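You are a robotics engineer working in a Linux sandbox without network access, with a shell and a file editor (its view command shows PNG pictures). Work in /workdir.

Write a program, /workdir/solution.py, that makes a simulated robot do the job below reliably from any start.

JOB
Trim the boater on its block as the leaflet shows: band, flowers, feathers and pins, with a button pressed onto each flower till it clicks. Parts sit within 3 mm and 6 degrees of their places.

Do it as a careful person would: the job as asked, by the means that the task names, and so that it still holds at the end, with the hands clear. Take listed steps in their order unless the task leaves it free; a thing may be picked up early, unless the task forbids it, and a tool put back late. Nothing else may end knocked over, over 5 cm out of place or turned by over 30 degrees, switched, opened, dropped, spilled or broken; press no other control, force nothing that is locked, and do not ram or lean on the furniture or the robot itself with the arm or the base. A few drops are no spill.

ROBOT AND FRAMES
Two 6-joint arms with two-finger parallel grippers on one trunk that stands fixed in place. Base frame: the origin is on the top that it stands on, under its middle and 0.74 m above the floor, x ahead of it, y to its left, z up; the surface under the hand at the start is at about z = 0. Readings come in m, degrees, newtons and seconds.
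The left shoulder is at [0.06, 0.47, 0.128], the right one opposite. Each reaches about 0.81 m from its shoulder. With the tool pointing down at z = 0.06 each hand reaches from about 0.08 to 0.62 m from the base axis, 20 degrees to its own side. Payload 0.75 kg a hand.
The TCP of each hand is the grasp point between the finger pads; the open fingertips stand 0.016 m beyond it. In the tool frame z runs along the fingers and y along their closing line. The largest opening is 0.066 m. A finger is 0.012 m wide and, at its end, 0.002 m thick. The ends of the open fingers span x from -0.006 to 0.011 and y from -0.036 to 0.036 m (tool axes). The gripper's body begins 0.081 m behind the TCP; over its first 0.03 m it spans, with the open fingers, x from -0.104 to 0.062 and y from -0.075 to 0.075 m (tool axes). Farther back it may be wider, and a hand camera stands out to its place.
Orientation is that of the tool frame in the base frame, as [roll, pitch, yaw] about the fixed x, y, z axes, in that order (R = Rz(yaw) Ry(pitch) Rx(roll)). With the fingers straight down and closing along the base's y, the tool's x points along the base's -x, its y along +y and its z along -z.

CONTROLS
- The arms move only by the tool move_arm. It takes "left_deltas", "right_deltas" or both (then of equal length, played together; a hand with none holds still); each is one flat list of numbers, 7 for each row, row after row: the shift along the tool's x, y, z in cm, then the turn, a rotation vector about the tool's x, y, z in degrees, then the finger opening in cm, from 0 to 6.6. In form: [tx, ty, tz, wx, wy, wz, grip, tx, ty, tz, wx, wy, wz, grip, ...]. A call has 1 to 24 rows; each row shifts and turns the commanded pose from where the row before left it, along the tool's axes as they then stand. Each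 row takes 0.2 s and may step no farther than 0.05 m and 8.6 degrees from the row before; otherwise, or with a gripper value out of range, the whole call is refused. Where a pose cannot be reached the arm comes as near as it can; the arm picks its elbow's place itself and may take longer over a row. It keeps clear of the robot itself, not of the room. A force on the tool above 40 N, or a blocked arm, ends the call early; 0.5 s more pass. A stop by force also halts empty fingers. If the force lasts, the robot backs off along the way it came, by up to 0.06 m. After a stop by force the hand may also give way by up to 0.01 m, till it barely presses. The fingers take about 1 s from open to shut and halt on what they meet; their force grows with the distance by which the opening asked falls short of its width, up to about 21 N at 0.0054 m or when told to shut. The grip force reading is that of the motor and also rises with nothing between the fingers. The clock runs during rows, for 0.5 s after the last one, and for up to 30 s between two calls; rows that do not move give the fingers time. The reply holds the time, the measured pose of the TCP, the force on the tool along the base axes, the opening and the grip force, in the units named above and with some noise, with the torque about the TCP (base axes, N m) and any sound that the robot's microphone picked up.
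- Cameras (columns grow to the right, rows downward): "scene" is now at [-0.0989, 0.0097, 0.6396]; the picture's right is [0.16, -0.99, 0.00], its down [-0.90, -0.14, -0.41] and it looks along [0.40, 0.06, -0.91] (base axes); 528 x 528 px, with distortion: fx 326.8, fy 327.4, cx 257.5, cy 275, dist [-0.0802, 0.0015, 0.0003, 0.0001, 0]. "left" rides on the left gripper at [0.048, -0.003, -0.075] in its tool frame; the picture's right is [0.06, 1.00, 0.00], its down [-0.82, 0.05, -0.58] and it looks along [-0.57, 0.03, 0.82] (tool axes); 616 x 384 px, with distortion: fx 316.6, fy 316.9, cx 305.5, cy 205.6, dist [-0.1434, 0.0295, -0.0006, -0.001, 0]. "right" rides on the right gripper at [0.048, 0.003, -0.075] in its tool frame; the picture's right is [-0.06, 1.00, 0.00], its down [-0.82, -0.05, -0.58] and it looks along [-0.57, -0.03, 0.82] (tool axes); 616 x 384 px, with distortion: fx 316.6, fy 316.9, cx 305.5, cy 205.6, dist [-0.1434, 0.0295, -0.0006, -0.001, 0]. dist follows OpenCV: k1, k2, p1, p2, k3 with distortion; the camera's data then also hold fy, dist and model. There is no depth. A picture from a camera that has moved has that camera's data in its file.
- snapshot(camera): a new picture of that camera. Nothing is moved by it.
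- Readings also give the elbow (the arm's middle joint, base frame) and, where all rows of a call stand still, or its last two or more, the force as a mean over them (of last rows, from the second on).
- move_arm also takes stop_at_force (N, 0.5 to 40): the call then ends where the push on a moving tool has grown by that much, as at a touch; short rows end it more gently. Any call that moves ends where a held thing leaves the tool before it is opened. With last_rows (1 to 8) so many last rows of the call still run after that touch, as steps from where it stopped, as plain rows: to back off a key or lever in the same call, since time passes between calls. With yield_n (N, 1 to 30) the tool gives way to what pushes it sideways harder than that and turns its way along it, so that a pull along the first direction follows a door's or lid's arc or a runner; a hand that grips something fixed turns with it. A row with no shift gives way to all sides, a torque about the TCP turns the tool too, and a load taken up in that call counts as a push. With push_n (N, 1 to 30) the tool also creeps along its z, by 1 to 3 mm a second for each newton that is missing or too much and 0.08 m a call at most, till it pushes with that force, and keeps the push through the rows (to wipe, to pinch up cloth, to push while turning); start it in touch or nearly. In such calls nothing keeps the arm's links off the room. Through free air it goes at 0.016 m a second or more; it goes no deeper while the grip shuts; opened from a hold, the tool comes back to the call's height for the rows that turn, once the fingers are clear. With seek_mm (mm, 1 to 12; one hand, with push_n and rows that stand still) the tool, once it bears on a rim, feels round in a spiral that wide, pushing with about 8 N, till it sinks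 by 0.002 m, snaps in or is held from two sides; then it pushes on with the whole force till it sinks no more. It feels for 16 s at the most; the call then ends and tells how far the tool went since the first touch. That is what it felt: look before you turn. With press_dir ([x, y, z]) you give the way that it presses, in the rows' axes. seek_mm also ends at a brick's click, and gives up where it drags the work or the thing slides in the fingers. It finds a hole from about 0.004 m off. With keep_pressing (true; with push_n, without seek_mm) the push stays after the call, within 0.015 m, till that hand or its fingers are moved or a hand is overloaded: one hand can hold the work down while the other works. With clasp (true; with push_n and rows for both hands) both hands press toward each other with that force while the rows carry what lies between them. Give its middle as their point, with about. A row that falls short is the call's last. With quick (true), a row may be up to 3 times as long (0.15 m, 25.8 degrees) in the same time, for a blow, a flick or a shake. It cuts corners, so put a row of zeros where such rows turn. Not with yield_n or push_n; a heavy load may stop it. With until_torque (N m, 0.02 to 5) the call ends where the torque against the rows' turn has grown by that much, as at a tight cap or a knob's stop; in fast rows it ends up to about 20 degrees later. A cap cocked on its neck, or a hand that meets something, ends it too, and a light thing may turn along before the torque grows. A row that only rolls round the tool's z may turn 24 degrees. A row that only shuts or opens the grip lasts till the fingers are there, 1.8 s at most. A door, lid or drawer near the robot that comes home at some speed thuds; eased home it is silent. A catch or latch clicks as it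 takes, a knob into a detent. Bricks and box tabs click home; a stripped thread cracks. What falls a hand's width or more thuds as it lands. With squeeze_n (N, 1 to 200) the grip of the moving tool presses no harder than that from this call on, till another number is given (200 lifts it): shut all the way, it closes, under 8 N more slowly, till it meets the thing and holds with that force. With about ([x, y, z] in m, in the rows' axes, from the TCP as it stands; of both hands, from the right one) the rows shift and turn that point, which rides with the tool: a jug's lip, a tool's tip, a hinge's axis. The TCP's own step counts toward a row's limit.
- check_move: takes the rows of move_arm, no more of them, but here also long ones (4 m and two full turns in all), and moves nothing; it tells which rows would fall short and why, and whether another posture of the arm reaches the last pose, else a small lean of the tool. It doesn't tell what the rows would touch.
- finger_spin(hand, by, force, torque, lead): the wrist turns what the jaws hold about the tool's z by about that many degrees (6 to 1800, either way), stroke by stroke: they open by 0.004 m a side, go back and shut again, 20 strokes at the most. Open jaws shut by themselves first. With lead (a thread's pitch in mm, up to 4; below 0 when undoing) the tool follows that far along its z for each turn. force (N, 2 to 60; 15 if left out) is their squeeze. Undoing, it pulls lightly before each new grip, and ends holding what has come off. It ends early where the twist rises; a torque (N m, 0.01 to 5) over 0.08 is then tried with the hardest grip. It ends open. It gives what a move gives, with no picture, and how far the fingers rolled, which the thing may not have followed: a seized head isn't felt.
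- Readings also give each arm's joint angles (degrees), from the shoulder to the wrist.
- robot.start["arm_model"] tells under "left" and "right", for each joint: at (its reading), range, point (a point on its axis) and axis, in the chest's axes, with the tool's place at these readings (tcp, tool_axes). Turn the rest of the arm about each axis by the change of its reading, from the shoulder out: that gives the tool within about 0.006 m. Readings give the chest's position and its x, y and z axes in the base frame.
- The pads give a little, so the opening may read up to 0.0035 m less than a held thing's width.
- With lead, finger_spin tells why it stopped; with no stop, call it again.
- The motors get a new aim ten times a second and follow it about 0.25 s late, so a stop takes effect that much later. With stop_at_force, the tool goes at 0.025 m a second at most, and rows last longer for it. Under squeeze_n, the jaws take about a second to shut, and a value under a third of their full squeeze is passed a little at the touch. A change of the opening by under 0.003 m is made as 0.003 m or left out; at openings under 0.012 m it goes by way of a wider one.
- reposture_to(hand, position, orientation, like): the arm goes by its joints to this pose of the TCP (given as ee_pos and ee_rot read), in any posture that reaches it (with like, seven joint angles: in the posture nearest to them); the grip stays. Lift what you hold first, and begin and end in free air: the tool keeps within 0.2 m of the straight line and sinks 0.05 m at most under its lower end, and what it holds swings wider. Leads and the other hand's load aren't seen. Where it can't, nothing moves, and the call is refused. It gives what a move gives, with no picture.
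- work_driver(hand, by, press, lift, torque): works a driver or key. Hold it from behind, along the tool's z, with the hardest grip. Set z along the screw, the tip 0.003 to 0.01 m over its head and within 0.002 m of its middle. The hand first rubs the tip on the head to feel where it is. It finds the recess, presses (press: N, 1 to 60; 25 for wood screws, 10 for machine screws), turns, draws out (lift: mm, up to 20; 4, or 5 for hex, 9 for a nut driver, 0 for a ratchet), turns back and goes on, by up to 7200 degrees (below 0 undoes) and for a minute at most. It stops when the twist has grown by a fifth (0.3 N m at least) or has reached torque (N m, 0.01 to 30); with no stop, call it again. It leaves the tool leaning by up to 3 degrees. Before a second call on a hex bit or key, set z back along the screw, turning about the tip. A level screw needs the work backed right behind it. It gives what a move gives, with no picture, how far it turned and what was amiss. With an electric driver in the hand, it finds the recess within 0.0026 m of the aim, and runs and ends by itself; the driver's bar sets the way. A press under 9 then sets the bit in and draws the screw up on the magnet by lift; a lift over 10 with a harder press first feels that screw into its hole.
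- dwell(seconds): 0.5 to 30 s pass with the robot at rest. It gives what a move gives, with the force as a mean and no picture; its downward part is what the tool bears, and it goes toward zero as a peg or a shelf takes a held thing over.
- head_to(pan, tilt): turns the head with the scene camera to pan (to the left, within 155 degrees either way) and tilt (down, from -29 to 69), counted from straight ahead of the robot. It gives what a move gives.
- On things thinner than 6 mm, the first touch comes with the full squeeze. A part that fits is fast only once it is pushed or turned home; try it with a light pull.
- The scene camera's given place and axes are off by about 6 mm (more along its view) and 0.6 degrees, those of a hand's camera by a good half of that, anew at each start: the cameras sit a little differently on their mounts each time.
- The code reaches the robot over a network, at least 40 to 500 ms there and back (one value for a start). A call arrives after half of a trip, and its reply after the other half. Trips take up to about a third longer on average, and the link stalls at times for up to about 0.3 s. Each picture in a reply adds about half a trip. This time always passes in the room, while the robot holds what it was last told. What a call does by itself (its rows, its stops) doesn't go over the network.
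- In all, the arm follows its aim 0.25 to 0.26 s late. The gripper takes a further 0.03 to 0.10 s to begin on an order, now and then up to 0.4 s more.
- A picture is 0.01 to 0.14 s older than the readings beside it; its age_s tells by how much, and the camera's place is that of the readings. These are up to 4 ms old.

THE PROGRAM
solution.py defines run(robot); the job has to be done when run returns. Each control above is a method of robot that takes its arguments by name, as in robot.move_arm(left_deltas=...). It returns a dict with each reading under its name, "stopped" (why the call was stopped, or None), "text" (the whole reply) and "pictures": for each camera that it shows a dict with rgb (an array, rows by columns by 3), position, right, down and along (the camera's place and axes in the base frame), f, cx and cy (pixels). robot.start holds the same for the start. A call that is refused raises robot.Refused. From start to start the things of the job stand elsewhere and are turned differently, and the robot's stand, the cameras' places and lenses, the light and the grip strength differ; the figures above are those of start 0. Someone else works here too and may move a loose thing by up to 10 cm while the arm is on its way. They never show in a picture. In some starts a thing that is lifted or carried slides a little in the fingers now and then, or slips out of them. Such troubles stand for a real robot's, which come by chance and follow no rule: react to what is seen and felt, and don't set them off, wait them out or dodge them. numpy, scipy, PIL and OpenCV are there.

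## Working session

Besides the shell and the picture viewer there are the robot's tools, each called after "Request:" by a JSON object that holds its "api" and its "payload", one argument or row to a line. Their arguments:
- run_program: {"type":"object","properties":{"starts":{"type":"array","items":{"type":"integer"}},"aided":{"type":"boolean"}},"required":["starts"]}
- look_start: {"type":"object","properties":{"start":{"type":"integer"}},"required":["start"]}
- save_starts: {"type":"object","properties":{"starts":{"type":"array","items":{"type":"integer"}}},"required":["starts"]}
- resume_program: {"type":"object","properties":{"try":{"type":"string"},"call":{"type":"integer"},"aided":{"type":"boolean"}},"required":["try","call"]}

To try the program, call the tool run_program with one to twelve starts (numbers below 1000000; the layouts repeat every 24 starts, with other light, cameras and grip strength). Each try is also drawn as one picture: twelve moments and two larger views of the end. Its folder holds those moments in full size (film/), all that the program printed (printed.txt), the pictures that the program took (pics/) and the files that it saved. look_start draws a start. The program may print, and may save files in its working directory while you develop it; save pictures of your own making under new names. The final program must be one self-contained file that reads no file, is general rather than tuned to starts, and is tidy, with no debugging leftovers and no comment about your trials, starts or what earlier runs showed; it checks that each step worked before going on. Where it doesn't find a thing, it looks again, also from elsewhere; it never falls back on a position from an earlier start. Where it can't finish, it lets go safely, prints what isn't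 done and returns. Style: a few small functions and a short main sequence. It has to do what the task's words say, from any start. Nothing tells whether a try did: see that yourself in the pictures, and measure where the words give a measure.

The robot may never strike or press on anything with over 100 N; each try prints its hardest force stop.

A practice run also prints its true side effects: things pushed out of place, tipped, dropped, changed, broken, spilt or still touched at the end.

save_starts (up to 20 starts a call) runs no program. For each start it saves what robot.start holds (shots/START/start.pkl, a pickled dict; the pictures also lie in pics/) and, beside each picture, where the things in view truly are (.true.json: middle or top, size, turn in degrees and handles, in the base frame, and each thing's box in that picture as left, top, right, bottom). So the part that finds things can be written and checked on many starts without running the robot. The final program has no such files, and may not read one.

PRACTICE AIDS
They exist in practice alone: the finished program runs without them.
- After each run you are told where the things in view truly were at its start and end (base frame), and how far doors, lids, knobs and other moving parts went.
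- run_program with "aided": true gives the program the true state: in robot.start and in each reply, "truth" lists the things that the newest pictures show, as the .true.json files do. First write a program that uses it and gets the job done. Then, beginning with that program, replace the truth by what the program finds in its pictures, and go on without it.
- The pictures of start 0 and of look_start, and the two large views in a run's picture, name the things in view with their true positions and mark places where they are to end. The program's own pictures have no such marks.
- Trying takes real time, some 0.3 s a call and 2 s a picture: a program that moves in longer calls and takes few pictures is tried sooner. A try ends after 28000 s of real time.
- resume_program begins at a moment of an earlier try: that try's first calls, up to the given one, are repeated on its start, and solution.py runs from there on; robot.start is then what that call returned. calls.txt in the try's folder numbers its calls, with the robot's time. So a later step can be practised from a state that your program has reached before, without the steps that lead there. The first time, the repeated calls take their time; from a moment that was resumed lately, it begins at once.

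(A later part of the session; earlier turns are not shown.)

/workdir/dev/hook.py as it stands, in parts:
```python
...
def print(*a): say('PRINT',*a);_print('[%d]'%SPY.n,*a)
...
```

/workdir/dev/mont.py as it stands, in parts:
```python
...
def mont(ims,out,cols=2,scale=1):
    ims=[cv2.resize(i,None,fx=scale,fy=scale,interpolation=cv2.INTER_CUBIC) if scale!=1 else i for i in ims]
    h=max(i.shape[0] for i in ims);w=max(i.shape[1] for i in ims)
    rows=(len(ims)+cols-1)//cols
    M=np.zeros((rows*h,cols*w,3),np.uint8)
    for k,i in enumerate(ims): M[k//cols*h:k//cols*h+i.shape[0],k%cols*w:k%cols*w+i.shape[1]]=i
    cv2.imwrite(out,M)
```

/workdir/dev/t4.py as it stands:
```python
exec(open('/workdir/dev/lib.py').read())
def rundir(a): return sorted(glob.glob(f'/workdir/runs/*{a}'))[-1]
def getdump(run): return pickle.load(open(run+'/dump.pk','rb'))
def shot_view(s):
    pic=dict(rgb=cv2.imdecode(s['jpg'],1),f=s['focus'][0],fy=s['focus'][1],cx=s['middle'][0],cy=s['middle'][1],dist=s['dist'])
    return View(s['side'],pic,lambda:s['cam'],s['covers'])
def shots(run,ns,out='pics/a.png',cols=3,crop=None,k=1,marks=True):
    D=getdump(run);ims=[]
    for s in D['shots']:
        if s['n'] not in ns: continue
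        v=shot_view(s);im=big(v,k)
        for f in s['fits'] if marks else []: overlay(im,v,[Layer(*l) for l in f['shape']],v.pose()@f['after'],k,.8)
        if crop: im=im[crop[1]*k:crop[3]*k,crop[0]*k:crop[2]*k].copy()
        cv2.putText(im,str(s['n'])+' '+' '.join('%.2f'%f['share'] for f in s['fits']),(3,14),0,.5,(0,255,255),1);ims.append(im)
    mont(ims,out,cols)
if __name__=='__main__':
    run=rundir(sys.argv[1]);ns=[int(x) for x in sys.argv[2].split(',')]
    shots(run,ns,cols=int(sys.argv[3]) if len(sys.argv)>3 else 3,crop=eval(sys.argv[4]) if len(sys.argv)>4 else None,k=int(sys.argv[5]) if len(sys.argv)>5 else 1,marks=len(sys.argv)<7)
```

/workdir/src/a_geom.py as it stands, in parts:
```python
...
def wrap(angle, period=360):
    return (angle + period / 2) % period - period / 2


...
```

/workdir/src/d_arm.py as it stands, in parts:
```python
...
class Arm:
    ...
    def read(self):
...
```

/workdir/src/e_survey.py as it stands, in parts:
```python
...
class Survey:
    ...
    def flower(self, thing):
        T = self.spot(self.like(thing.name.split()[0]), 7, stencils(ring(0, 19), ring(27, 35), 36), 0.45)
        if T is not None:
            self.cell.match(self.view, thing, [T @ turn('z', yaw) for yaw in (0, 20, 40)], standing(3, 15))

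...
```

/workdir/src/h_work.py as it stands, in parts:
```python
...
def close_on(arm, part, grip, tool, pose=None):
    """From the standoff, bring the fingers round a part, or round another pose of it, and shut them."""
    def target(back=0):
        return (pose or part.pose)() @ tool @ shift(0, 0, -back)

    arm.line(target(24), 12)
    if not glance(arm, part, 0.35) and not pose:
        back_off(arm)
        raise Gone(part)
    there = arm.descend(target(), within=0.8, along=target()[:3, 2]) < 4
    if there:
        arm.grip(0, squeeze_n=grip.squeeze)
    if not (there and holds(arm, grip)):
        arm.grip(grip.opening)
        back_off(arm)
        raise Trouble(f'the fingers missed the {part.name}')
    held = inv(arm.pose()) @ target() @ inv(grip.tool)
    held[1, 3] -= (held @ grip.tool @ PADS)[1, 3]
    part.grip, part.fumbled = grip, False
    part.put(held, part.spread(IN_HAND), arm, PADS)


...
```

```bash
cd /workdir; cat > dev/lg.sh <<'P'
#!/bin/bash
# run from to [width]
awk -F'[][]' -v a=$2 -v b=$3 '$2>=a&&$2<=b' /workdir/runs/$1/log.txt | sed -E 's/ 0\.[0-4][0-9]\(0\.0\)/ ./g; s/ +/ /g; s/\[ /[/g; s/flower.s //' | cut -c1-${4:-190}
P
chmod +x dev/lg.sh; dev/lg.sh 030_start113 372 400; echo; grep -n "blue flower " runs/030_start111/log.txt | head -1; dev/lg.sh 030_start111 225 275
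```

```text
[376] descend left -0.2 [-0.2 -0.2 0.3 0.3 0.6 0.1] [1.9, 4.2, 1.4]
[377] hold r 0.95(0.2) 0.96(0.2) 0.87(0.1) 0.91(0.1) 0.81(0.1) 0.88(0.0) 1.00(3.7) yellow button [252.5 47.3 48.6] yaw -180.0 tilt 0.8 TRUE [248. 53. 59.] 125.0 1 | in hand [1.4 -0.1 -3. -0.
[383] descend left 2.2 [0.6 -0.2 -2.1 0.7 0.6 0.1] [2.4, 6.8, 6.7]
[384] hold r 0.93(0.3) 0.90(0.2) 0.88(0.3) 0.87(0.1) 0.78(0.0) 0.89(0.1) 1.00(5.5) yellow button [253.6 47.3 40.9] yaw 180.0 tilt 1.1 TRUE [249. 53. 51.] 125.0 1 | in hand [1.2 -0. -2.8 -0.2
[389] rest 0.96(0.4) 0.82(0.3) 0.93(0.1) 0.96(0.3) 0.91(0.1) 1.00(0.3) . yellow button [252.5 46.9 36.4] yaw 0.1 tilt 0.2 TRUE [267. 56. 41.] 69.0 155 off [0. 0. 0. -0. -0. 0.]
[389] let go hat [342. 19. 55.] -90.0 0 band [343. 16. 38.] -89.0 0
[394] rest 0.98(0.2) 0.96(0.5) 0.97(0.2) 0.88(0.0) . 0.85(1.2) . yellow button [252.1 46.7 36.4] yaw 0.3 tilt 0.2 TRUE [267. 56. 41.] 69.0 155 off [-0. 0. 0. -0. 0. -0.]
[396] rest 1.00(0.1) 0.85(0.3) 0.94(0.2) 0.94(0.1) 0.99(0.4) 0.85(0.9) . yellow button [252.2 46.6 36.3] yaw 0.3 tilt 0.2 TRUE [267. 56. 41.] 69.0 155 off [-0. 0. 0. 0. -0. 0.]
[398] rest 1.00(0.3) 0.90(0.3) 0.95(0.1) 0.95(0.3) 0.88(0.1) 0.81(0.2) . yellow button [252.1 46.8 36.4] yaw 0.3 tilt 0.2 TRUE [267. 56. 41.] 69.0 155 off [0. 0. 0. -0. -0. -0.]
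[398] PRINT the yellow button is not where it was; trying again

92:[216] GRIP blue flower right 0 3.3
[225] glance r 0.81(0.4) 0.88(0.3) 0.62(0.1) . . 0.90(0.4) blue flower [90.5 -92.4 0.1] yaw 74.2 tilt 0.0 TRUE [90. -89. 6.] 14.0 0
[229] descend left 0.2 [0.1 -0.5 -0.2 -0.3 -0.1 -0.1] [-1.3, 2.0, 1.8]
[230] closed 36.1 [0.2 0. 0.6 0.1 0. -0. ]
[233] hold r 0.96(0.3) 0.88(0.1) . . 0.74(0.0) 0.81(2.0) blue flower [89.1 -93.4 73.7] yaw 13.6 tilt 0.3 TRUE [90. -90. 78.] 14.0 0 | in hand [-1.2 0. 1.9 0.2 -0.4 -0.5] w37.0
[235] hold r 1.00(1.1) 0.92(0.4) 0.86(0.3) . 0.88(0.6) 0.84(0.7) blue flower [283.9 -74. 75.9] yaw 31.0 tilt 0.8 TRUE [285. -71. 80.] 31.0 1 | in hand [-1.2 0. 2.1 0. 0.1 -0.2] w37.0
[239] descend left 0.5 [-0.2 0. -0.5 -0.1 0. -0.1] [1.3, 0.7, 3.1]
[240] hold r 1.00(0.5) 0.92(0.2) 0.92(0.2) . 0.97(0.0) 0.84(0.6) blue flower [282.8 -71.6 54.4] yaw 31.2 tilt 0.2 TRUE [284. -69. 59.] 31.0 0 | in hand [-1.2 0. 2.1 0.1 0. -0. ] w37.0
[242] descend left 0.0 [-0. 0.3 -0. -0.2 0. 0.1] [1.2, 1.5, 3.1]
[243] hold r 1.00(0.2) 0.94(0.1) 0.91(0.1) . 1.00(0.1) 0.85(0.7) blue flower [282.8 -71.5 47.3] yaw 30.8 tilt 0.2 TRUE [284. -69. 51.] 30.0 0 | in hand [-1.2 0. 2.1 0.1 -0. -0.1] w37.0
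[247] descend left -0.5 [0.4 0.1 0.5 0.2 0. -0. ] [-0.7, -1.1, 2.6]
[248] hold r 1.00(0.5) 0.87(0.3) . . 0.93(0.4) 0.83(1.1) blue flower [282.3 -72.1 29.1] yaw 32.1 tilt 2.0 TRUE [283. -70. 33.] 32.0 2 | in hand [-1.6 0.1 2.5 1.4 1.7 1. ] w37.4
[253] rest 1.00(1.2) 0.65(1.1) 0.61(0.1) . 0.96(0.4) 0.99(1.4) blue flower [283.4 -71.7 25.1] yaw 91.2 tilt 0.4 TRUE [283. -70. 31.] 31.0 0 off [-0.5 0.3 1.2 0. 0.4 59.5]
[253] let go hat [342. 20. 55.] -89.0 0 band [342. 16. 38.] -87.0 0
[257] rest 0.98(1.1) . 0.84(2.2) 0.98(2.5) 0.85(1.6) 0.94(0.5) red flower [278.4 105.8 24. ] yaw 23.4 tilt 0.3 TRUE [278. 107. 31.] -157.0 0 off [-0.2 0.3 0.2 0.1 -0.4 -8. ]
[257] inspected red flower False
[257] GRIP red flower left 0 5.1
[262] first l 0.99(0.5) 0.54(0.0) 0.89(0.6) . 0.92(0.7) 0.88(0.4) red flower [278.6 105.5 24. ] yaw 23.3 tilt 0.3 TRUE [278. 107. 31.] -157.0 0
[262] GRIP red flower left 0 4.4
[264] glance l 1.00(0.3) . . . 0.92(0.2) 0.90(0.4) red flower [278.4 105.5 24.4] yaw 23.2 tilt 0.3 TRUE [278. 107. 31.] -157.0 0
[268] descend left -0.2 [-0.5 0.5 0.1 0. -0.2 0.1] [0.8, 0.1, 3.4]
[269] closed 39.6 [0.3 0. 1.6 0.2 0. 0.2]
[272] hold l 1.00(0.4) . 0.79(0.4) . 1.00(0.1) 0.96(0.8) red flower [277.6 105.5 78.3] yaw -37.1 tilt 0.3 TRUE [278. 107. 84.] -157.0 0 | in hand [-0.3 0. 2. -0.1 -0.1 0.3] w39.6
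[274] hold l 1.00(0.3) . 0.77(0.5) . 0.84(0.3) 0.96(0.2) red flower [278.4 105. 79. ] yaw -28.7 tilt 0.4 TRUE [279. 107. 85.] -149.0 0 | in hand [-0.3 0.1 2. 0. -0.1 0.3] w39.6
```

```bash
cd /workdir; dev/lg.sh 030_start113 355 384 260 | sed -E 's/( [0-9.]+\([0-9.]+\)| \.){6}//'; cat dev/t6.py | head -12; python3 dev/t6.py 030_start111 243 462 blue pink red boater | cut -c1-200 | head -40; python3 dev/t4.py 030_start113 361,367,372,377,384,389 3 170,20,450,250 2
```

```text
[357] descend left 0.8 [-0.1 0.1 -0.8 -0.1 0.1 0.2] [0.1, 0.4, 2.4]
[358] closed 16.6 [0.1 -0. -0.6 -0.2 -0.1 0.2]
[361] hold r 1.00(1.3) yellow button [461.8 -346.9 66.9] yaw 149.9 tilt 0.3 TRUE [459. -341. 74.] 95.0 0 | in hand [0.1 -0. -0.4 -0.2 -0.1 0.2] w16.6
[365] hold r . 0.61(5.5) 0.93(5.7) yellow button [252.3 47.2 69.1] yaw -179.8 tilt 1.1 TRUE [249. 53. 80.] 125.0 1 | in hand [1.7 -0.1 -3.5 -0.2 0.1 0.2] w16.6
[369] descend left 0.8 [-0. -0.4 -0.8 0.2 0.5 0. ] [3.8, 13.0, 0.5]
[370] hold r 0.97(5.3) yellow button [252.9 47.4 56.8] yaw -179.9 tilt 0.8 TRUE [249. 53. 68.] 125.0 1 | in hand [1.4 -0. -3.1 -0.2 0.1 0.2] w16.6
[376] descend left -0.2 [-0.2 -0.2 0.3 0.3 0.6 0.1] [1.9, 4.2, 1.4]
[377] hold r 1.00(3.7) yellow button [252.5 47.3 48.6] yaw -180.0 tilt 0.8 TRUE [248. 53. 59.] 125.0 1 | in hand [1.4 -0.1 -3. -0.2 0.1 0.2] w16.6
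[383] descend left 2.2 [0.6 -0.2 -2.1 0.7 0.6 0.1] [2.4, 6.8, 6.7]
[384] hold r 1.00(5.5) yellow button [253.6 47.3 40.9] yaw 180.0 tilt 1.1 TRUE [249. 53. 51.] 125.0 1 | in hand [1.2 -0. -2.8 -0.2 0.1 0.2] w16.6
# when did things truly move (by more than 3 mm or 2 degrees)?
exec(open('/workdir/dev/t4.py').read().split("if __name__")[0])
D=getdump(rundir(sys.argv[1]));last={}
for n,name,kw,r in D['log']:
    if not int(sys.argv[2])<=n<=int(sys.argv[3]): continue
    now={}
    for t in r.get('truth') or []:
        if any(k in t['name'] for k in sys.argv[4:]): now.setdefault(t['name'],[]).append(np.r_[np.array(t['centre'])*1e3,t['yaw'],t['tilt']])
        for x in v:
            if not any(abs(x-o).max()<1.5 for o in last.get(k,[])): print(n,name,k,x);last[k]=(last.get(k,[])+[x])[-6:]
243 snapshot red felt flower [281. 108.  31.  27.   0.]
243 snapshot pink felt flower [246. -16.  31.  30.   0.]
243 snapshot blue felt flower [284. -69.  51.  30.   0.]
243 snapshot plain boater [342.  19.  55. -90.   0.]
244 move_arm blue felt flower [283. -70.  46.  32.   2.]
245 move_arm blue felt flower [283. -70.  38.  32.   2.]
246 move_arm blue felt flower [283. -70.  35.  32.   2.]
247 move_arm blue felt flower [283. -70.  33.  32.   2.]
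249 move_arm red felt flower [ 279.  108.   33. -116.    5.]
249 move_arm pink felt flower [247. -16.  31.  27.   0.]
250 move_arm red felt flower [ 278.  107.   31. -157.    0.]
250 move_arm blue felt flower [283. -70.  31.  31.   0.]
270 move_arm red felt flower [ 278.  108.   54. -157.    0.]
271 move_arm red felt flower [ 278.  107.   84. -157.    0.]
273 move_arm red felt flower [ 278.  107.   85. -149.    0.]
275 move_arm red felt flower [ 279.  109.   71. -148.    1.]
276 move_arm red felt flower [ 280.  108.   65. -148.    1.]
277 move_arm red felt flower [ 278.  107.   62. -149.    1.]
278 move_arm red felt flower [ 280.  107.   58. -148.    1.]
280 move_arm red felt flower [ 279.  108.   55. -148.    1.]
281 move_arm red felt flower [ 279.  106.   53. -148.    1.]
283 move_arm red felt flower [ 279.  109.   53. -148.    1.]
290 move_arm red felt flower [ 279.  107.   48. -148.    1.]
291 move_arm red felt flower [ 279.  107.   42. -148.    1.]
292 move_arm red felt flower [ 279.  106.   38. -148.    1.]
293 move_arm red felt flower [ 279.  107.   35. -148.    1.]
296 move_arm red felt flower [ 279.  107.   31. -148.    0.]
359 move_arm pink felt flower [248. -18.  31.  27.   0.]
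359 move_arm plain boater [343.  19.  55. -88.   0.]
377 move_arm pink felt flower [247. -16.  31.  22.   0.]
377 move_arm blue felt flower [263. -50.  35.  33. 162.]
378 move_arm blue felt flower [262. -50.  35.  31. 163.]
441 move_arm pink felt flower [248. -17.  29.  22.   2.]
441 move_arm blue felt flower [263. -51.  33.  32. 166.]
442 move_arm pink felt flower [247. -16.  29.  22.   0.]
442 move_arm blue felt flower [263. -51.  31.  32. 172.]
446 move_arm blue felt flower [263. -51.  33.  33. 170.]
457 move_arm pink felt flower [247. -15.  30.  24.   0.]
457 move_arm blue felt flower [263. -51.  31.  34. 172.]
458 move_arm pink felt flower [247. -15.  30.  24.   2.]
```

View /workdir/pics/a.png

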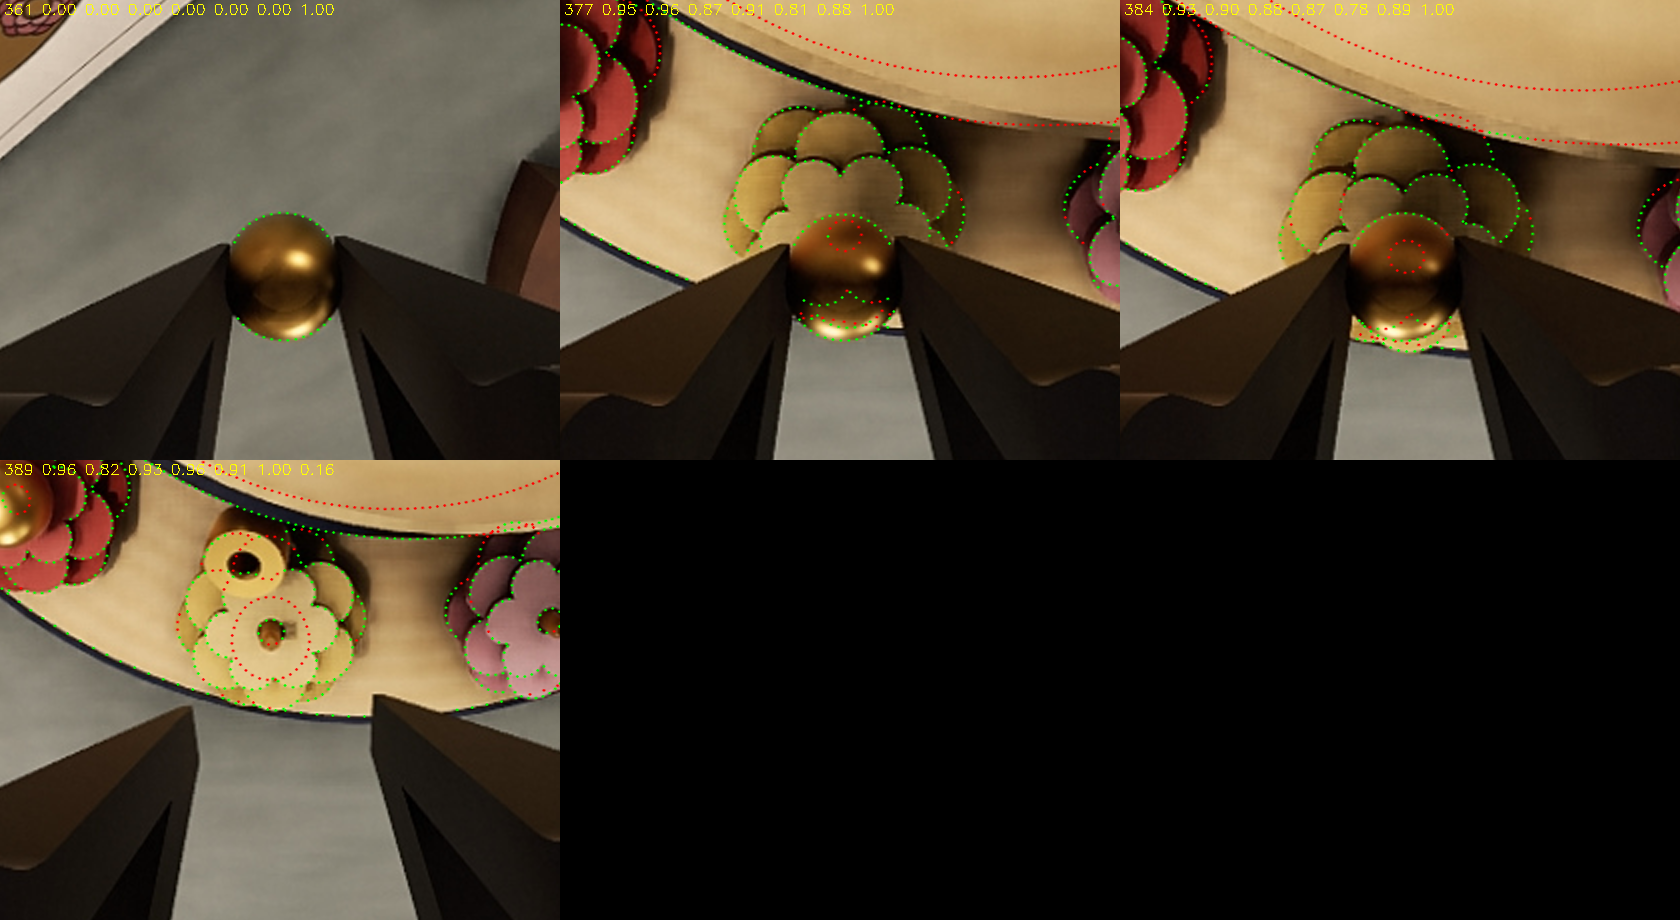

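```bash
cd /workdir; cat dev/t5.py | head; python3 dev/t5.py 030_start111 243 251 | cut -c1-220; python3 dev/t5.py 030_start111 366 380 | cut -c1-220; dev/lg.sh 030_start111 340 392 250 | sed -E 's/( [0-9.]+\([0-9.]+\)| \.){6}//'
```

```text
exec(open('/workdir/dev/t4.py').read().split("if __name__")[0])
run=rundir(sys.argv[1]);a,b=int(sys.argv[2]),int(sys.argv[3]);names=sys.argv[4:]
np.set_printoptions(precision=1,suppress=True,linewidth=220)
for n,name,kw,r in getdump(run)['log']:
    if a<=n<=b:
        tr=' '.join(f"{t['name'][-8:]} {np.array(t['centre'])*1e3} {t['yaw']} {t['tilt']}" for t in r.get('truth') or [] if any(x in t['name'] for x in names))
        h=[s for s in SIDE if s+'_deltas' in kw]
        if h:
            h=h[0];d=np.reshape(kw[h+'_deltas'],(-1,7))
            print(n,h[0],len(d),'p',np.array(r[h+'_ee_pos'])*1e3,np.array(r[h+'_ee_rot']),'w %.1f'%(r[h+'_gripper_width']*1e3),'F',r[h+'_wrist_force'],r.get('stopped') or '',r.get('heard') or '',tr)
243 snapshot 
244 r 5 p [286.8 -67.4  58.3] [-178.7    1.  -146.4] w 37.4 F [0.4, 1.7, 3.6]   
245 r 5 p [286.1 -68.   50.7] [-178.6    0.7 -146.6] w 37.4 F [-0.9, -0.4, 2.0]   
246 r 4 p [286.6 -67.6  47.5] [-178.5    0.7 -146.6] w 37.4 F [0.1, -1.1, 2.0]   
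247 r 3 p [286.8 -67.5  45.4] [-178.4    0.6 -146.5] w 37.4 F [-0.7, -1.1, 2.6]   
248 snapshot 
249 r 5 p [286.7 -67.5  44.9] [-178.4    0.6 -146.5] w 37.4 F [-1.1, -1.2, 3.0]   
250 r 5 p [287.7 -67.   44.6] [-178.5    0.8 -146.5] w 49.5 F [0.5, 2.5, 2.1]   
251 r 3 p [288.9 -66.4  54.1] [-178.5    1.2 -146.5] w 49.5 F [0.1, 0.3, -5.7]   
366 l 6 p [277.2  93.5 106.2] [-176.4    2.4  116.9] w 27.5 F [1.7, -0.9, -5.0]   
367 snapshot 
368 l 6 p [277.1 101.9  97.5] [-178.2    1.1  118. ] w 0.0 F [1.8, -2.1, -0.7]   
369 l 5 p [277.  102.   97.5] [-178.2    1.1  118. ] w 0.0 F [1.2, -2.0, -0.9]   
370 snapshot 
371 l 4 p [277.4 100.2  89.2] [-178.1    1.   118. ] w 0.0 F [1.7, -0.4, 3.9]   
372 l 3 p [276.5  99.7  81.1] [-177.7    1.2  118. ] w 0.0 F [0.0, 0.4, 3.2]   
373 l 4 p [277.4 100.3  77. ] [-177.7    1.2  118. ] w 0.0 F [-0.3, 0.1, 3.4]   
374 l 4 p [277.6 100.2  73.8] [-177.7    1.3  118. ] w 0.0 F [-0.9, -0.9, 3.1]   
375 l 3 p [277.6 100.3  71.6] [-177.7    1.2  118. ] w 0.0 F [0.4, -0.8, 3.0]   
376 l 3 p [277.1 101.1  69. ] [-178.     1.   118.5] w 0.0 F [2.4, -2.4, 18.2]   
377 l 3 p [277.9 101.2  67.6] [-177.9    0.9  118.2] w 0.0 F [-2.5, 3.2, 17.9]  snap 
378 l 10 p [277.5 101.2 106.8] [-177.8    0.8  118.1] w 0.0 F [0.7, -0.3, -4.7]   
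379 l 13 p [177.8  76.1 103.3] [178.9  28.7 156. ] w 65.6 F [1.0, -9.3, -1.4]   
380 snapshot 
[343] descend left 0.1 [0.2 -0.1 -0.1 0. -0.1 0. ] [-0.8, 0.8, 2.4]
[344] closed 16.7 [0.3 0. 0.1 0. -0. -0.1]
[347] hold l 1.00(1.6) red button [125.4 -12. 63.3] yaw -96.3 tilt 0.2 TRUE [125. -10. 71.] -55.0 0 | in hand [0.1 0. -0.3 0. -0. -0.1] w16.7
[349] hold l 0.97(2.1) red button [274.6 105.1 78.9] yaw -58.3 tilt 1.0 TRUE [275. 106. 85.] -17.0 1 | in hand [0.2 0.1 -0.4 0. -0. -0.1] w16.7
[353] descend left -0.2 [0.2 -1.1 0.3 0.6 0.3 0.1] [-0.6, -0.1, 3.7]
[354] hold l 0.83(1.1) red button [277.3 104.9 55.9] yaw -58.4 tilt 0.8 TRUE [278. 106. 62.] -17.0 1 | in hand [-0.3 0.4 -0.4 0. -0. -0.1] w16.7
[356] descend left 0.8 [-0.2 0.2 -0.8 0.5 -0.1 0.2] [0.1, 0.2, 3.2]
[357] hold l . 0.77(2.7) . red button [278.5 104.9 50.9] yaw -58.5 tilt 0.5 TRUE [279. 105. 56.] -17.0 1 | in hand [-1. 0.5 1. 0. -0. -0.1] w16.7
[361] descend left 1.0 [0.6 1. -1.1 0.5 -0.4 -0. ] [-3.1, 4.1, 15.3]
[362] hold l . . red button [279. 105.4 39.6] yaw -58.2 tilt 0.5 TRUE [280. 106. 45.] -18.0 3 | in hand [-1. 0.5 1. 0. -0. -0.1] w16.7
[367] rest 0.97(0.4) red button [279.4 103.7 36.2] yaw 2.0 tilt 0.2 TRUE [279. 106. 45.] -24.0 0 off [0.2 -0.3 -0.1 0. 0. 0. ]
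[367] let go hat [343. 19. 55.] -88.0 0 band [343. 14. 38.] -87.0 0
[370] glance l 0.97(0.1) red button [279.3 103.7 36.3] yaw 1.9 tilt 0.3 TRUE [279. 106. 45.] -24.0 0
[375] descend left -0.4 [-0. 0.2 0.4 0.2 -0.1 0.1] [0.4, -0.8, 3.0]
[377] !! move_arm heard: snap
[378] pressed
[380] rest yellow flower [245.7 50.3 25.3] yaw 88.9 tilt 0.8 TRUE [246. 53. 31.] -91.0 0 off [0.8 0.7 0.9 -1. 0.4 56.9]
[380] inspected yellow flower True
[380] GRIP yellow button right 0 5.0
[384] first r 1.00(0.9) yellow button [423. -270.2 -0. ] yaw -30.0 tilt 0.0 TRUE [421. -270. 7.] 8.0 0
[384] GRIP yellow button right 0 4.7
[386] glance r 0.95(0.1) yellow button [423. -270.2 -0. ] yaw -36.6 tilt 0.0 TRUE [421. -270. 7.] 8.0 0
[391] descend left 0.3 [0.4 -0.3 -0.3 0.3 0. 0.3] [2.0, 1.5, 2.8]
[392] closed 16.3 [0.6 0.1 -0. 0.5 -0.1 0.3]
```

```bash
cd /workdir; cat > dev/t13.py <<'P'
# jolts: flowers on the hat that moved while not held; hat moves
exec(open('/workdir/dev/t4.py').read().split("if __name__")[0])
import re
for run in sorted(glob.glob('/workdir/runs/'+sys.argv[1]+'_start*')):
    if not os.path.exists(run+'/dump.pk'): continue
    D=getdump(run);L=[(int(m[1]),m[2]) for m in re.finditer(r'^\[(\d+)\] (.*)$',open(run+'/log.txt').read(),re.M)]
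    last={};hat=None;out=[]
    for n,name,kw,r in D['log']:
        ev=[];tr={t['name']:t for t in r.get('truth') or []}
        part=([l.split()[1:-3] for k,l in L if k<n and l.startswith('GRIP')] or [['-']])[-1]
        for k,t in tr.items():
            if 'felt' in k or 'band' in k or 'boater' in k:
                x=np.r_[np.array(t['centre'])*1e3,t['yaw'],t['tilt']]
                if k in last and last[k][0]==n-1 and 29<last[k][1][2]<56 and (k.split()[0] not in part and k.split()[-1] not in part or 'button' in part):
                    d=x-last[k][1];d[3]=wrap(d[3])
                    if abs(d[3])>2.5 or abs(d[:3]).max()>2.5 or abs(d[4])>2.5: ev.append('%s %s'%(k.split()[0],d.astype(int)))
                last[k]=(n,x)
        if ev:
            nxt=[l for k,l in L if k>=n][0].strip()[:12];h='left' if 'left_deltas' in kw else 'right'
            out.append('  %d %s >%s F%s %s%s: %s'%(n,' '.join(part),nxt,np.round(r[h+'_wrist_force']).astype(int),r.get('heard') or '',' sq%d'%kw['squeeze_n'] if 'squeeze_n' in kw else '','; '.join(ev)))
    print(run.split('/')[-1],len(D['log']));print('\n'.join(re.sub(' +',' ',o)[:170] for o in out[:7]))
P
python3 dev/t13.py 030; python3 dev/t13.py 028
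```

```text
030_start100 807

030_start108 676

030_start110 857

030_start111 614
 377 red flower's button >!! move_arm F[-2 3 18] snap: navy [-1 1 11 -2 8]; yellow [ 1 2 0 -9 0]; pink [-1 2 0 -5 0]; blue [-21 21 4 2 162]
 378 red flower's button >pressed F[ 1 0 -5] : navy [ 2 1 -11 0 -8]
030_start112 763

030_start113 903

030_start114 759

030_start115 810
 60 band >descend left F[ 0 -1 4] : plain [0 0 0 3 0]
030_start116 708

030_start58 559
 182 pink flower >rest 0.90(0. F[1 0 3] sq2: navy [-1 -2 19 0 10]; plain [-1 -1 5 0 2]
 253 blue flower >rest 0.96(1. F[0 1 2] : navy [0 1 0 3 0]
028_start100 811
 499 red flower's button >rest 0.70(0. F[-2 1 -1] : red [-1 -3 0 8 0]; yellow [-1 -3 0 1 0]; pink [ 1 -3 0 1 0]; blue [ 3 -2 0 1 0]
028_start103 781
 418 yellow flower's button >!! move_arm F[ 0 1 26] : navy [ 0 -1 0 -4 0]
028_start105 712

028_start106 727

028_start107 744
 475 blue flower's button >closed 47.9 F[-2 3 4] sq200: navy [-1 -1 0 3 0]
028_start59 728

028_start61 300
```

```bash
cd /workdir; dev/lg.sh 030_start58 0 30 230; dev/lg.sh 030_start58 160 190 230| sed -E 's/( [0-9.]+\([0-9.]+\)| \.){4}//'; python3 dev/t5.py 030_start58 176 186 boater band felt| cut -c1-330; python3 dev/t4.py 030_start58 3,181,186 3 0,0,616,384 1 x
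```

```text
[4] survey hath(338,25) holh(430,319) eas0(484,-643) eas1(479,288) eas2(495,-125) banb(315,290) redf(162,-110) yelf(390,-108) pinf(188,-267) bluf(400,-272) redb(62,-40) yelb(243,-206) pinb(291,-243) blub(412,-120)
[11] calibrated right ['0.74 0.94', '0.75 0.97', '0.71 1.00'] [-0.2 -0.2 -0.1 2.1 -0.7 1.3 -2.2 2.6 -2.4 2.9 3.2 -4.2 -0. -0.2 0.3]
[18] calibrated left ['0.94 0.93', '0.75 0.99', '0.94 1.00'] [-0.2 -0. 0.3 1.2 1.5 -1.6 1.1 3.4 -0.6 2. 1.6 -4.2 -0.2 0.1 -0.1]
[20] survey hath(338,25) holh? eas0(485,-642) eas1(478,288) eas2(495,-124) banb(314,290) redf(163,-110) yelf(429,-183) pinf(187,-268) bluf(401,-271) redb(59,-42) yelb(243,-206) pinb(390,-117) blub(292,-243)
[20] GRIP band left 2 2.8
[22] first l 1.00(1.2) 0.52(10.5) band [309.1 283.2 -0.2] yaw 90.4 tilt 0.1 TRUE [308. 282. 13.] 93.0 0
[22] GRIP band left 2 2.0
[24] glance l 1.00(0.5) . band [309. 283.2 -0.2] yaw 90.4 tilt 0.1 TRUE [275. 347. 13.] 96.0 0
[26] PRINT the band is not where it was; trying again
[29] survey hath(338,26) holh(467,416) eas0(486,-642) eas1(477,289) eas2(495,-124) banb(271,348) redf(163,-110) yelf(429,-183) pinf(189,-268) bluf(402,-271) redb(63,-42) yelb(244,-206) pinb(293,-243) blub(390,-117)
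[29] GRIP band left 4 4.2
[162] descend left 0.8 [0.5 -0.2 -0.8 0. 0. 0.2] [-0.6, -0.2, 3.0]
[163] closed 42.6 [0.8 0. -0.3 0. 0.1 0.3]
[166] hold r 0.84(1.7) pink flower [197.3 -268.2 72.2] yaw -41.0 tilt 3.2 TRUE [247. 52. 31.] -29.0 0 | in hand [1.5 0. -1.7 0.7 -2.3 0.9] w42.6
[168] hold r 0.73(1.1) pink flower [244.6 -8. 77.4] yaw 30.5 tilt 1.0 TRUE [247. 52. 31.] -29.0 0 | in hand [1.8 0.1 -2.3 -0.5 -2. 0.5] w42.6
[172] descend left -0.5 [0.8 0.8 0.5 -0.7 0.7 -0. ] [-1.4, -1.5, 3.0]
[173] hold r 0.80(0.5) pink flower [242.9 -9.1 55. ] yaw 30.8 tilt 0.4 TRUE [247. 52. 31.] -29.0 0 | in hand [1.7 0. -2.1 -1. -2.6 0.5] w42.6
[175] descend left 0.9 [0.1 -0.4 -0.9 0.3 -0.3 -0.1] [-0.2, 1.0, 3.6]
[176] hold r 0.81(0.6) pink flower [245. -10.1 48.9] yaw 30.8 tilt 0.3 TRUE [247. 52. 31.] -29.0 0 | in hand [1.7 0. -2. -1.1 -2.6 0.5] w42.6
[180] descend left 0.5 [0.3 0.1 -0.5 0. -0.4 0.2] [-0.2, 1.2, 4.2]
[181] hold r 0.77(0.6) pink flower [243.9 -9.9 30.5] yaw 31.4 tilt 4.2 TRUE [247. 53. 31.] -29.0 0 | in hand [1. -0.1 -1.9 -1.9 2. 1.4] w42.3
[186] rest 0.82(4.3) pink flower [245. -9.1 28.8] yaw 32.0 tilt 2.1 TRUE [245. 53. 39.] -22.0 2 off [0.3 0.4 3.6 -0.9 -2.3 0.9]
[186] let go hat [343. 20. 60.] -89.0 2 band [343. 14. 57.] -90.0 10
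[186] GRIP pink flower right 0 2.1
[188] first r 0.90(0.6) pink flower [244.9 -9.2 29.4] yaw 32.2 tilt 2.1 TRUE [245. 53. 39.] -22.0 2
[188] GRIP pink flower right 0 2.1
[190] glance r 0.72(0.2) pink flower [244.9 -9.2 29.1] yaw 32.2 tilt 2.1 TRUE [245. 53. 39.] -22.0 2
176 snapshot hat band [343.  15.  38.] -89.0 0 t flower [281. 107.  31.] 31.0 0 t flower [248. -16.  54.] -89.0 3 t flower [247.  52.  31.] -29.0 0 t flower [ 404. -279.    6.] -47.0 0 n boater [343.  19.  55.] -89.0 0
177 r 5 p [252.  -17.3  61.4] [-178.9   -2.1 -147.9] w 42.6 F [-0.5, 1.1, 3.1]   hat band [343.  15.  38.] -89.0 0 t flower [281. 107.  31.] 31.0 0 t flower [248. -16.  48.] -89.0 3 t flower [247.  52.  31.] -29.0 0 t flower [ 404. -279.    6.] -47.0 0 n boater [343.  19.  55.] -89.0 0
178 r 5 p [252.4 -16.4  56.2] [-178.9   -2.1 -147.9] w 42.3 F [0.1, 1.3, 3.9]   hat band [343.  15.  38.] -89.0 0 t flower [281. 108.  31.] 31.0 0 t flower [248. -15.  43.] -88.0 12 t flower [247.  53.  31.] -29.0 0 t flower [ 404. -279.    6.] -47.0 0 n boater [343.  20.  55.] -89.0 0
179 r 4 p [252.1 -16.6  54.7] [-179.    -2.1 -147.4] w 42.9 F [-1.0, 0.4, 5.4]   hat band [343.  15.  38.] -89.0 0 t flower [281. 108.  31.] 31.0 0 t flower [247. -15.  41.] -87.0 14 t flower [247.  53.  31.] -29.0 0 t flower [ 404. -279.    6.] -47.0 0 n boater [343.  20.  55.] -89.0 0
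180 r 4 p [251.8 -17.2  48.9] [-179.    -2.  -147.8] w 42.3 F [-0.2, 1.2, 4.2]   hat band [343.  16.  38.] -89.0 0 t flower [281. 108.  31.] 31.0 0 t flower [247. -16.  36.] -88.0 7 t flower [247.  53.  31.] -29.0 0 t flower [ 404. -279.    6.] -47.0 0 n boater [343.  20.  55.] -89.0 0
181 snapshot hat band [343.  16.  38.] -89.0 0 t flower [281. 108.  31.] 31.0 0 t flower [247. -16.  36.] -88.0 7 t flower [247.  53.  31.] -29.0 0 t flower [ 404. -279.    6.] -47.0 0 n boater [343.  20.  55.] -89.0 0
182 r 5 p [251.7 -17.4  48.6] [-178.9   -2.  -147.8] w 42.3 F [1.1, 0.3, 3.4]   hat band [342.  14.  57.] -89.0 10 t flower [272. 102.  29.] 35.0 2 t flower [247. -16.  36.] -87.0 2 t flower [245.  53.  38.] -22.0 2 t flower [ 404. -279.    6.] -47.0 0 n boater [342.  19.  60.] -89.0 2
183 r 5 p [251.5 -17.5  48.2] [-178.9   -2.1 -147.8] w 54.3 F [-0.4, -1.8, 1.8]   hat band [343.  14.  57.] -90.0 10 t flower [272. 101.  29.] 35.0 2 t flower [247. -15.  36.] -88.0 2 t flower [245.  53.  39.] -22.0 2 t flower [ 404. -279.    6.] -47.0 0 n boater [343.  20.  60.] -89.0 2
184 r 3 p [251.3 -17.9  54.6] [-178.6   -2.6 -147.8] w 54.3 F [1.3, 1.1, -4.1]   hat band [343.  14.  57.] -90.0 10 t flower [272. 101.  29.] 35.0 2 t flower [247. -15.  36.] -88.0 2 t flower [245.  53.  39.] -22.0 2 t flower [ 404. -279.    6.] -47.0 0 n boater [343.  20.  60.] -89.0 2
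185 r 6 p [253.4 -17.9 101.1] [-178.4   -2.9 -148. ] w 54.3 F [0.7, 0.6, -4.9]   hat band [343.  14.  57.] -90.0 10 t flower [272. 101.  29.] 35.0 2 t flower [247. -15.  36.] -88.0 2 t flower [245.  53.  39.] -22.0 2 t flower [ 404. -279.    6.] -47.0 0 n boater [343.  20.  60.] -89.0 2
186 snapshot hat band [343.  14.  57.] -90.0 10 t flower [272. 101.  29.] 35.0 2 t flower [247. -15.  36.] -88.0 2 t flower [245.  53.  39.] -22.0 2 t flower [ 404. -279.    6.] -47.0 0 n boater [343.  20.  60.] -89.0 2
```

View /workdir/runs/030_start58/film.png

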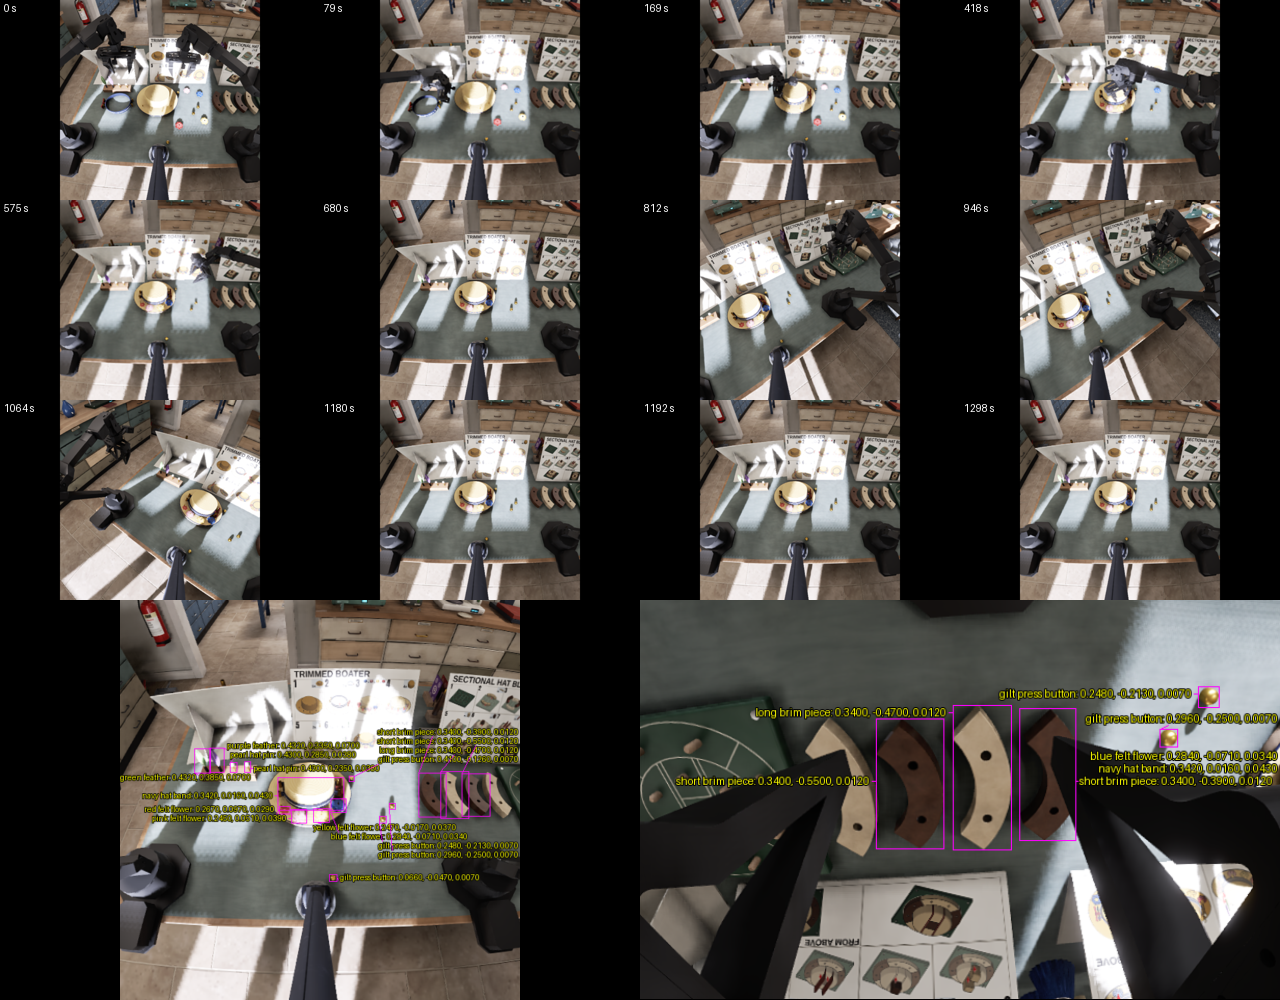

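```bash
cd /workdir; python3 - <<'P'
s=open('dev/t13.py').read()
s=s.replace("(k.split()[0] not in part and k.split()[-1] not in part or 'button' in part)","('boater' in k or (k.split()[0] if 'felt' in k else 'band') not in part or 'button' in part and 'band' not in k or 'band' in k and 'band' not in part)")
s=s.replace("abs(d[3])>2.5 or abs(d[:3]).max()>2.5 or abs(d[4])>2.5","abs(d[3])>3.5 or abs(d[:2]).max()>3.5 or abs(d[2])>1.5 or abs(d[4])>2.5")
s=s.replace("print(run.split('/')[-1],len(D['log']));print('\\n'.join(re.sub(' +',' ',o)[:170] for o in out[:7]))","print(run.split('/')[-1],len(D['log']),*['\\n'+re.sub(' +',' ',o)[:170] for o in out[:4]])")
open('dev/t13.py','w').write(s)
P
python3 dev/t13.py '0[23]?' | awk '/^0/{if(n)printf "\n"; printf "%s ",$0; n=0; next}{printf "\n%s",$0; n=1}' | sed 's/_start/:/g'
```

```text
020:49 138 020:52 190 020:57 243  
 99 band >glance l 0.2 F[ 4 -7 -18] : plain [ 0 -2 16 1 5]
020:62 70 022:49 322 022:59 335 022:61 339  
 126 first pin >glance l 1.0 F[ 0 -1 1] : navy [ 2 -1 0 5 0]
022:62 337 026:50 596 026:58 240 026:59 498  
 457 blue flower's button >rest 0.97(0. F[-4 3 14] sq2: blue [ 1 0 -1 9 1]
026:61 516 027:100 680 027:101 758 027:102 693 027:103 696 027:104 773 027:50 798 027:59 733 027:61 284  
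 211 yellow flower >!! move_arm F[ 0 -2 -4] : navy [-1 1 0 4 0]; red [0 0 0 9 0]
028:100 811  
 499 red flower's button >rest 0.70(0. F[-2 1 -1] : red [-1 -3 0 8 0]
028:103 781  
 418 yellow flower's button >!! move_arm F[ 0 1 26] : navy [ 0 -1 0 -4 0]
028:105 712 028:106 727 028:107 744 028:59 728  
 168 yellow flower >descend left F[1 0 3] : red [ 0 -1 0 4 0]
028:61 300 030:100 807 030:108 676 030:110 857 030:111 614  
 207 pink flower >descend left F[0 0 6] : red [ 0 0 0 -4 0] 
 249 blue flower >rest 1.00(1. F[-1 -1 3] sq2: red [ -2 0 2 -143 5]; yellow [-2 1 0 8 0]; pink [ 0 0 0 -4 0] 
 250 blue flower >rest 1.00(1. F[0 2 2] : red [ -1 -1 -2 -41 -5] 
 377 red flower's button >!! move_arm F[-2 3 18] snap: navy [-1 1 11 -2 8]; yellow [ 1 2 0 -9 0]; pink [-1 2 0 -5 0]; blue [-21 21 4 2 162]
030:112 763 030:113 903 030:114 759 030:115 810 030:116 708 030:58 559  
 139 yellow flower >descend left F[2 6 2] : pink [-1 0 -4 0 0] 
 142 yellow flower >descend left F[1 5 4] : pink [ 0 1 -5 0 0] 
 143 yellow flower >descend left F[1 4 3] : pink [ 0 -1 -5 -1 0] 
 144 yellow flower >descend left F[-2 -1 3] : pink [ 0 -1 -4 0 0]
```

```bash
cd /workdir; grep -E "first|GRIP" runs/030_start58/log.txt | grep -E "yellow|pink" | head -8 | cut -c1-60; python3 - <<'P'
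exec(open('/workdir/dev/t4.py').read().split("if __name__")[0])
D=getdump(rundir('030_start58'));print([(s['n'],s['side'][0]) for s in D['shots'] if 110<s['n']<170 or s['n']<30])
S={s['n']:cv2.imdecode(s['jpg'],1) for s in D['shots']}
ns=[s['n'] for s in D['shots'] if 110<s['n']<170]
a=cv2.resize(S[20][100:292,120:428],(616,384),interpolation=cv2.INTER_CUBIC)
mont([np.ascontiguousarray(i[...,::-1]) for i in [a,S[ns[1]],S[ns[3]],S[ns[-4]],S[ns[-3]],S[ns[-2]]]],'pics/a.png',3)
P
```

```text
[115] GRIP yellow flower right 0 3.7
[118]    first r 1.00(2.3) 0.00(0.0) 0.85(1.3) 0.97(1.4) 0.5
[118] GRIP yellow flower right 0 3.4
[152] GRIP pink flower right 0 3.0
[156]    first r 0.00(0.0) 0.00(0.0) 0.00(0.0) 0.00(0.0) 0.9
[156] GRIP pink flower right 0 2.5
[186] GRIP pink flower right 0 2.1
[188]    first r 0.94(0.2) 0.49(0.0) 0.00(0.0) 0.29(0.0) 0.9
[(4, 's'), (7, 'r'), (9, 'r'), (11, 'r'), (14, 'l'), (16, 'l'), (18, 'l'), (20, 's'), (22, 'l'), (24, 'l'), (29, 's'), (115, 'l'), (118, 'r'), (120, 'r'), (129, 'r'), (133, 'r'), (137, 'r'), (141, 'r'), (147, 'r'), (152, 'r'), (156, 'r'), (158, 'r'), (166, 'r'), (168, 'r')]
```

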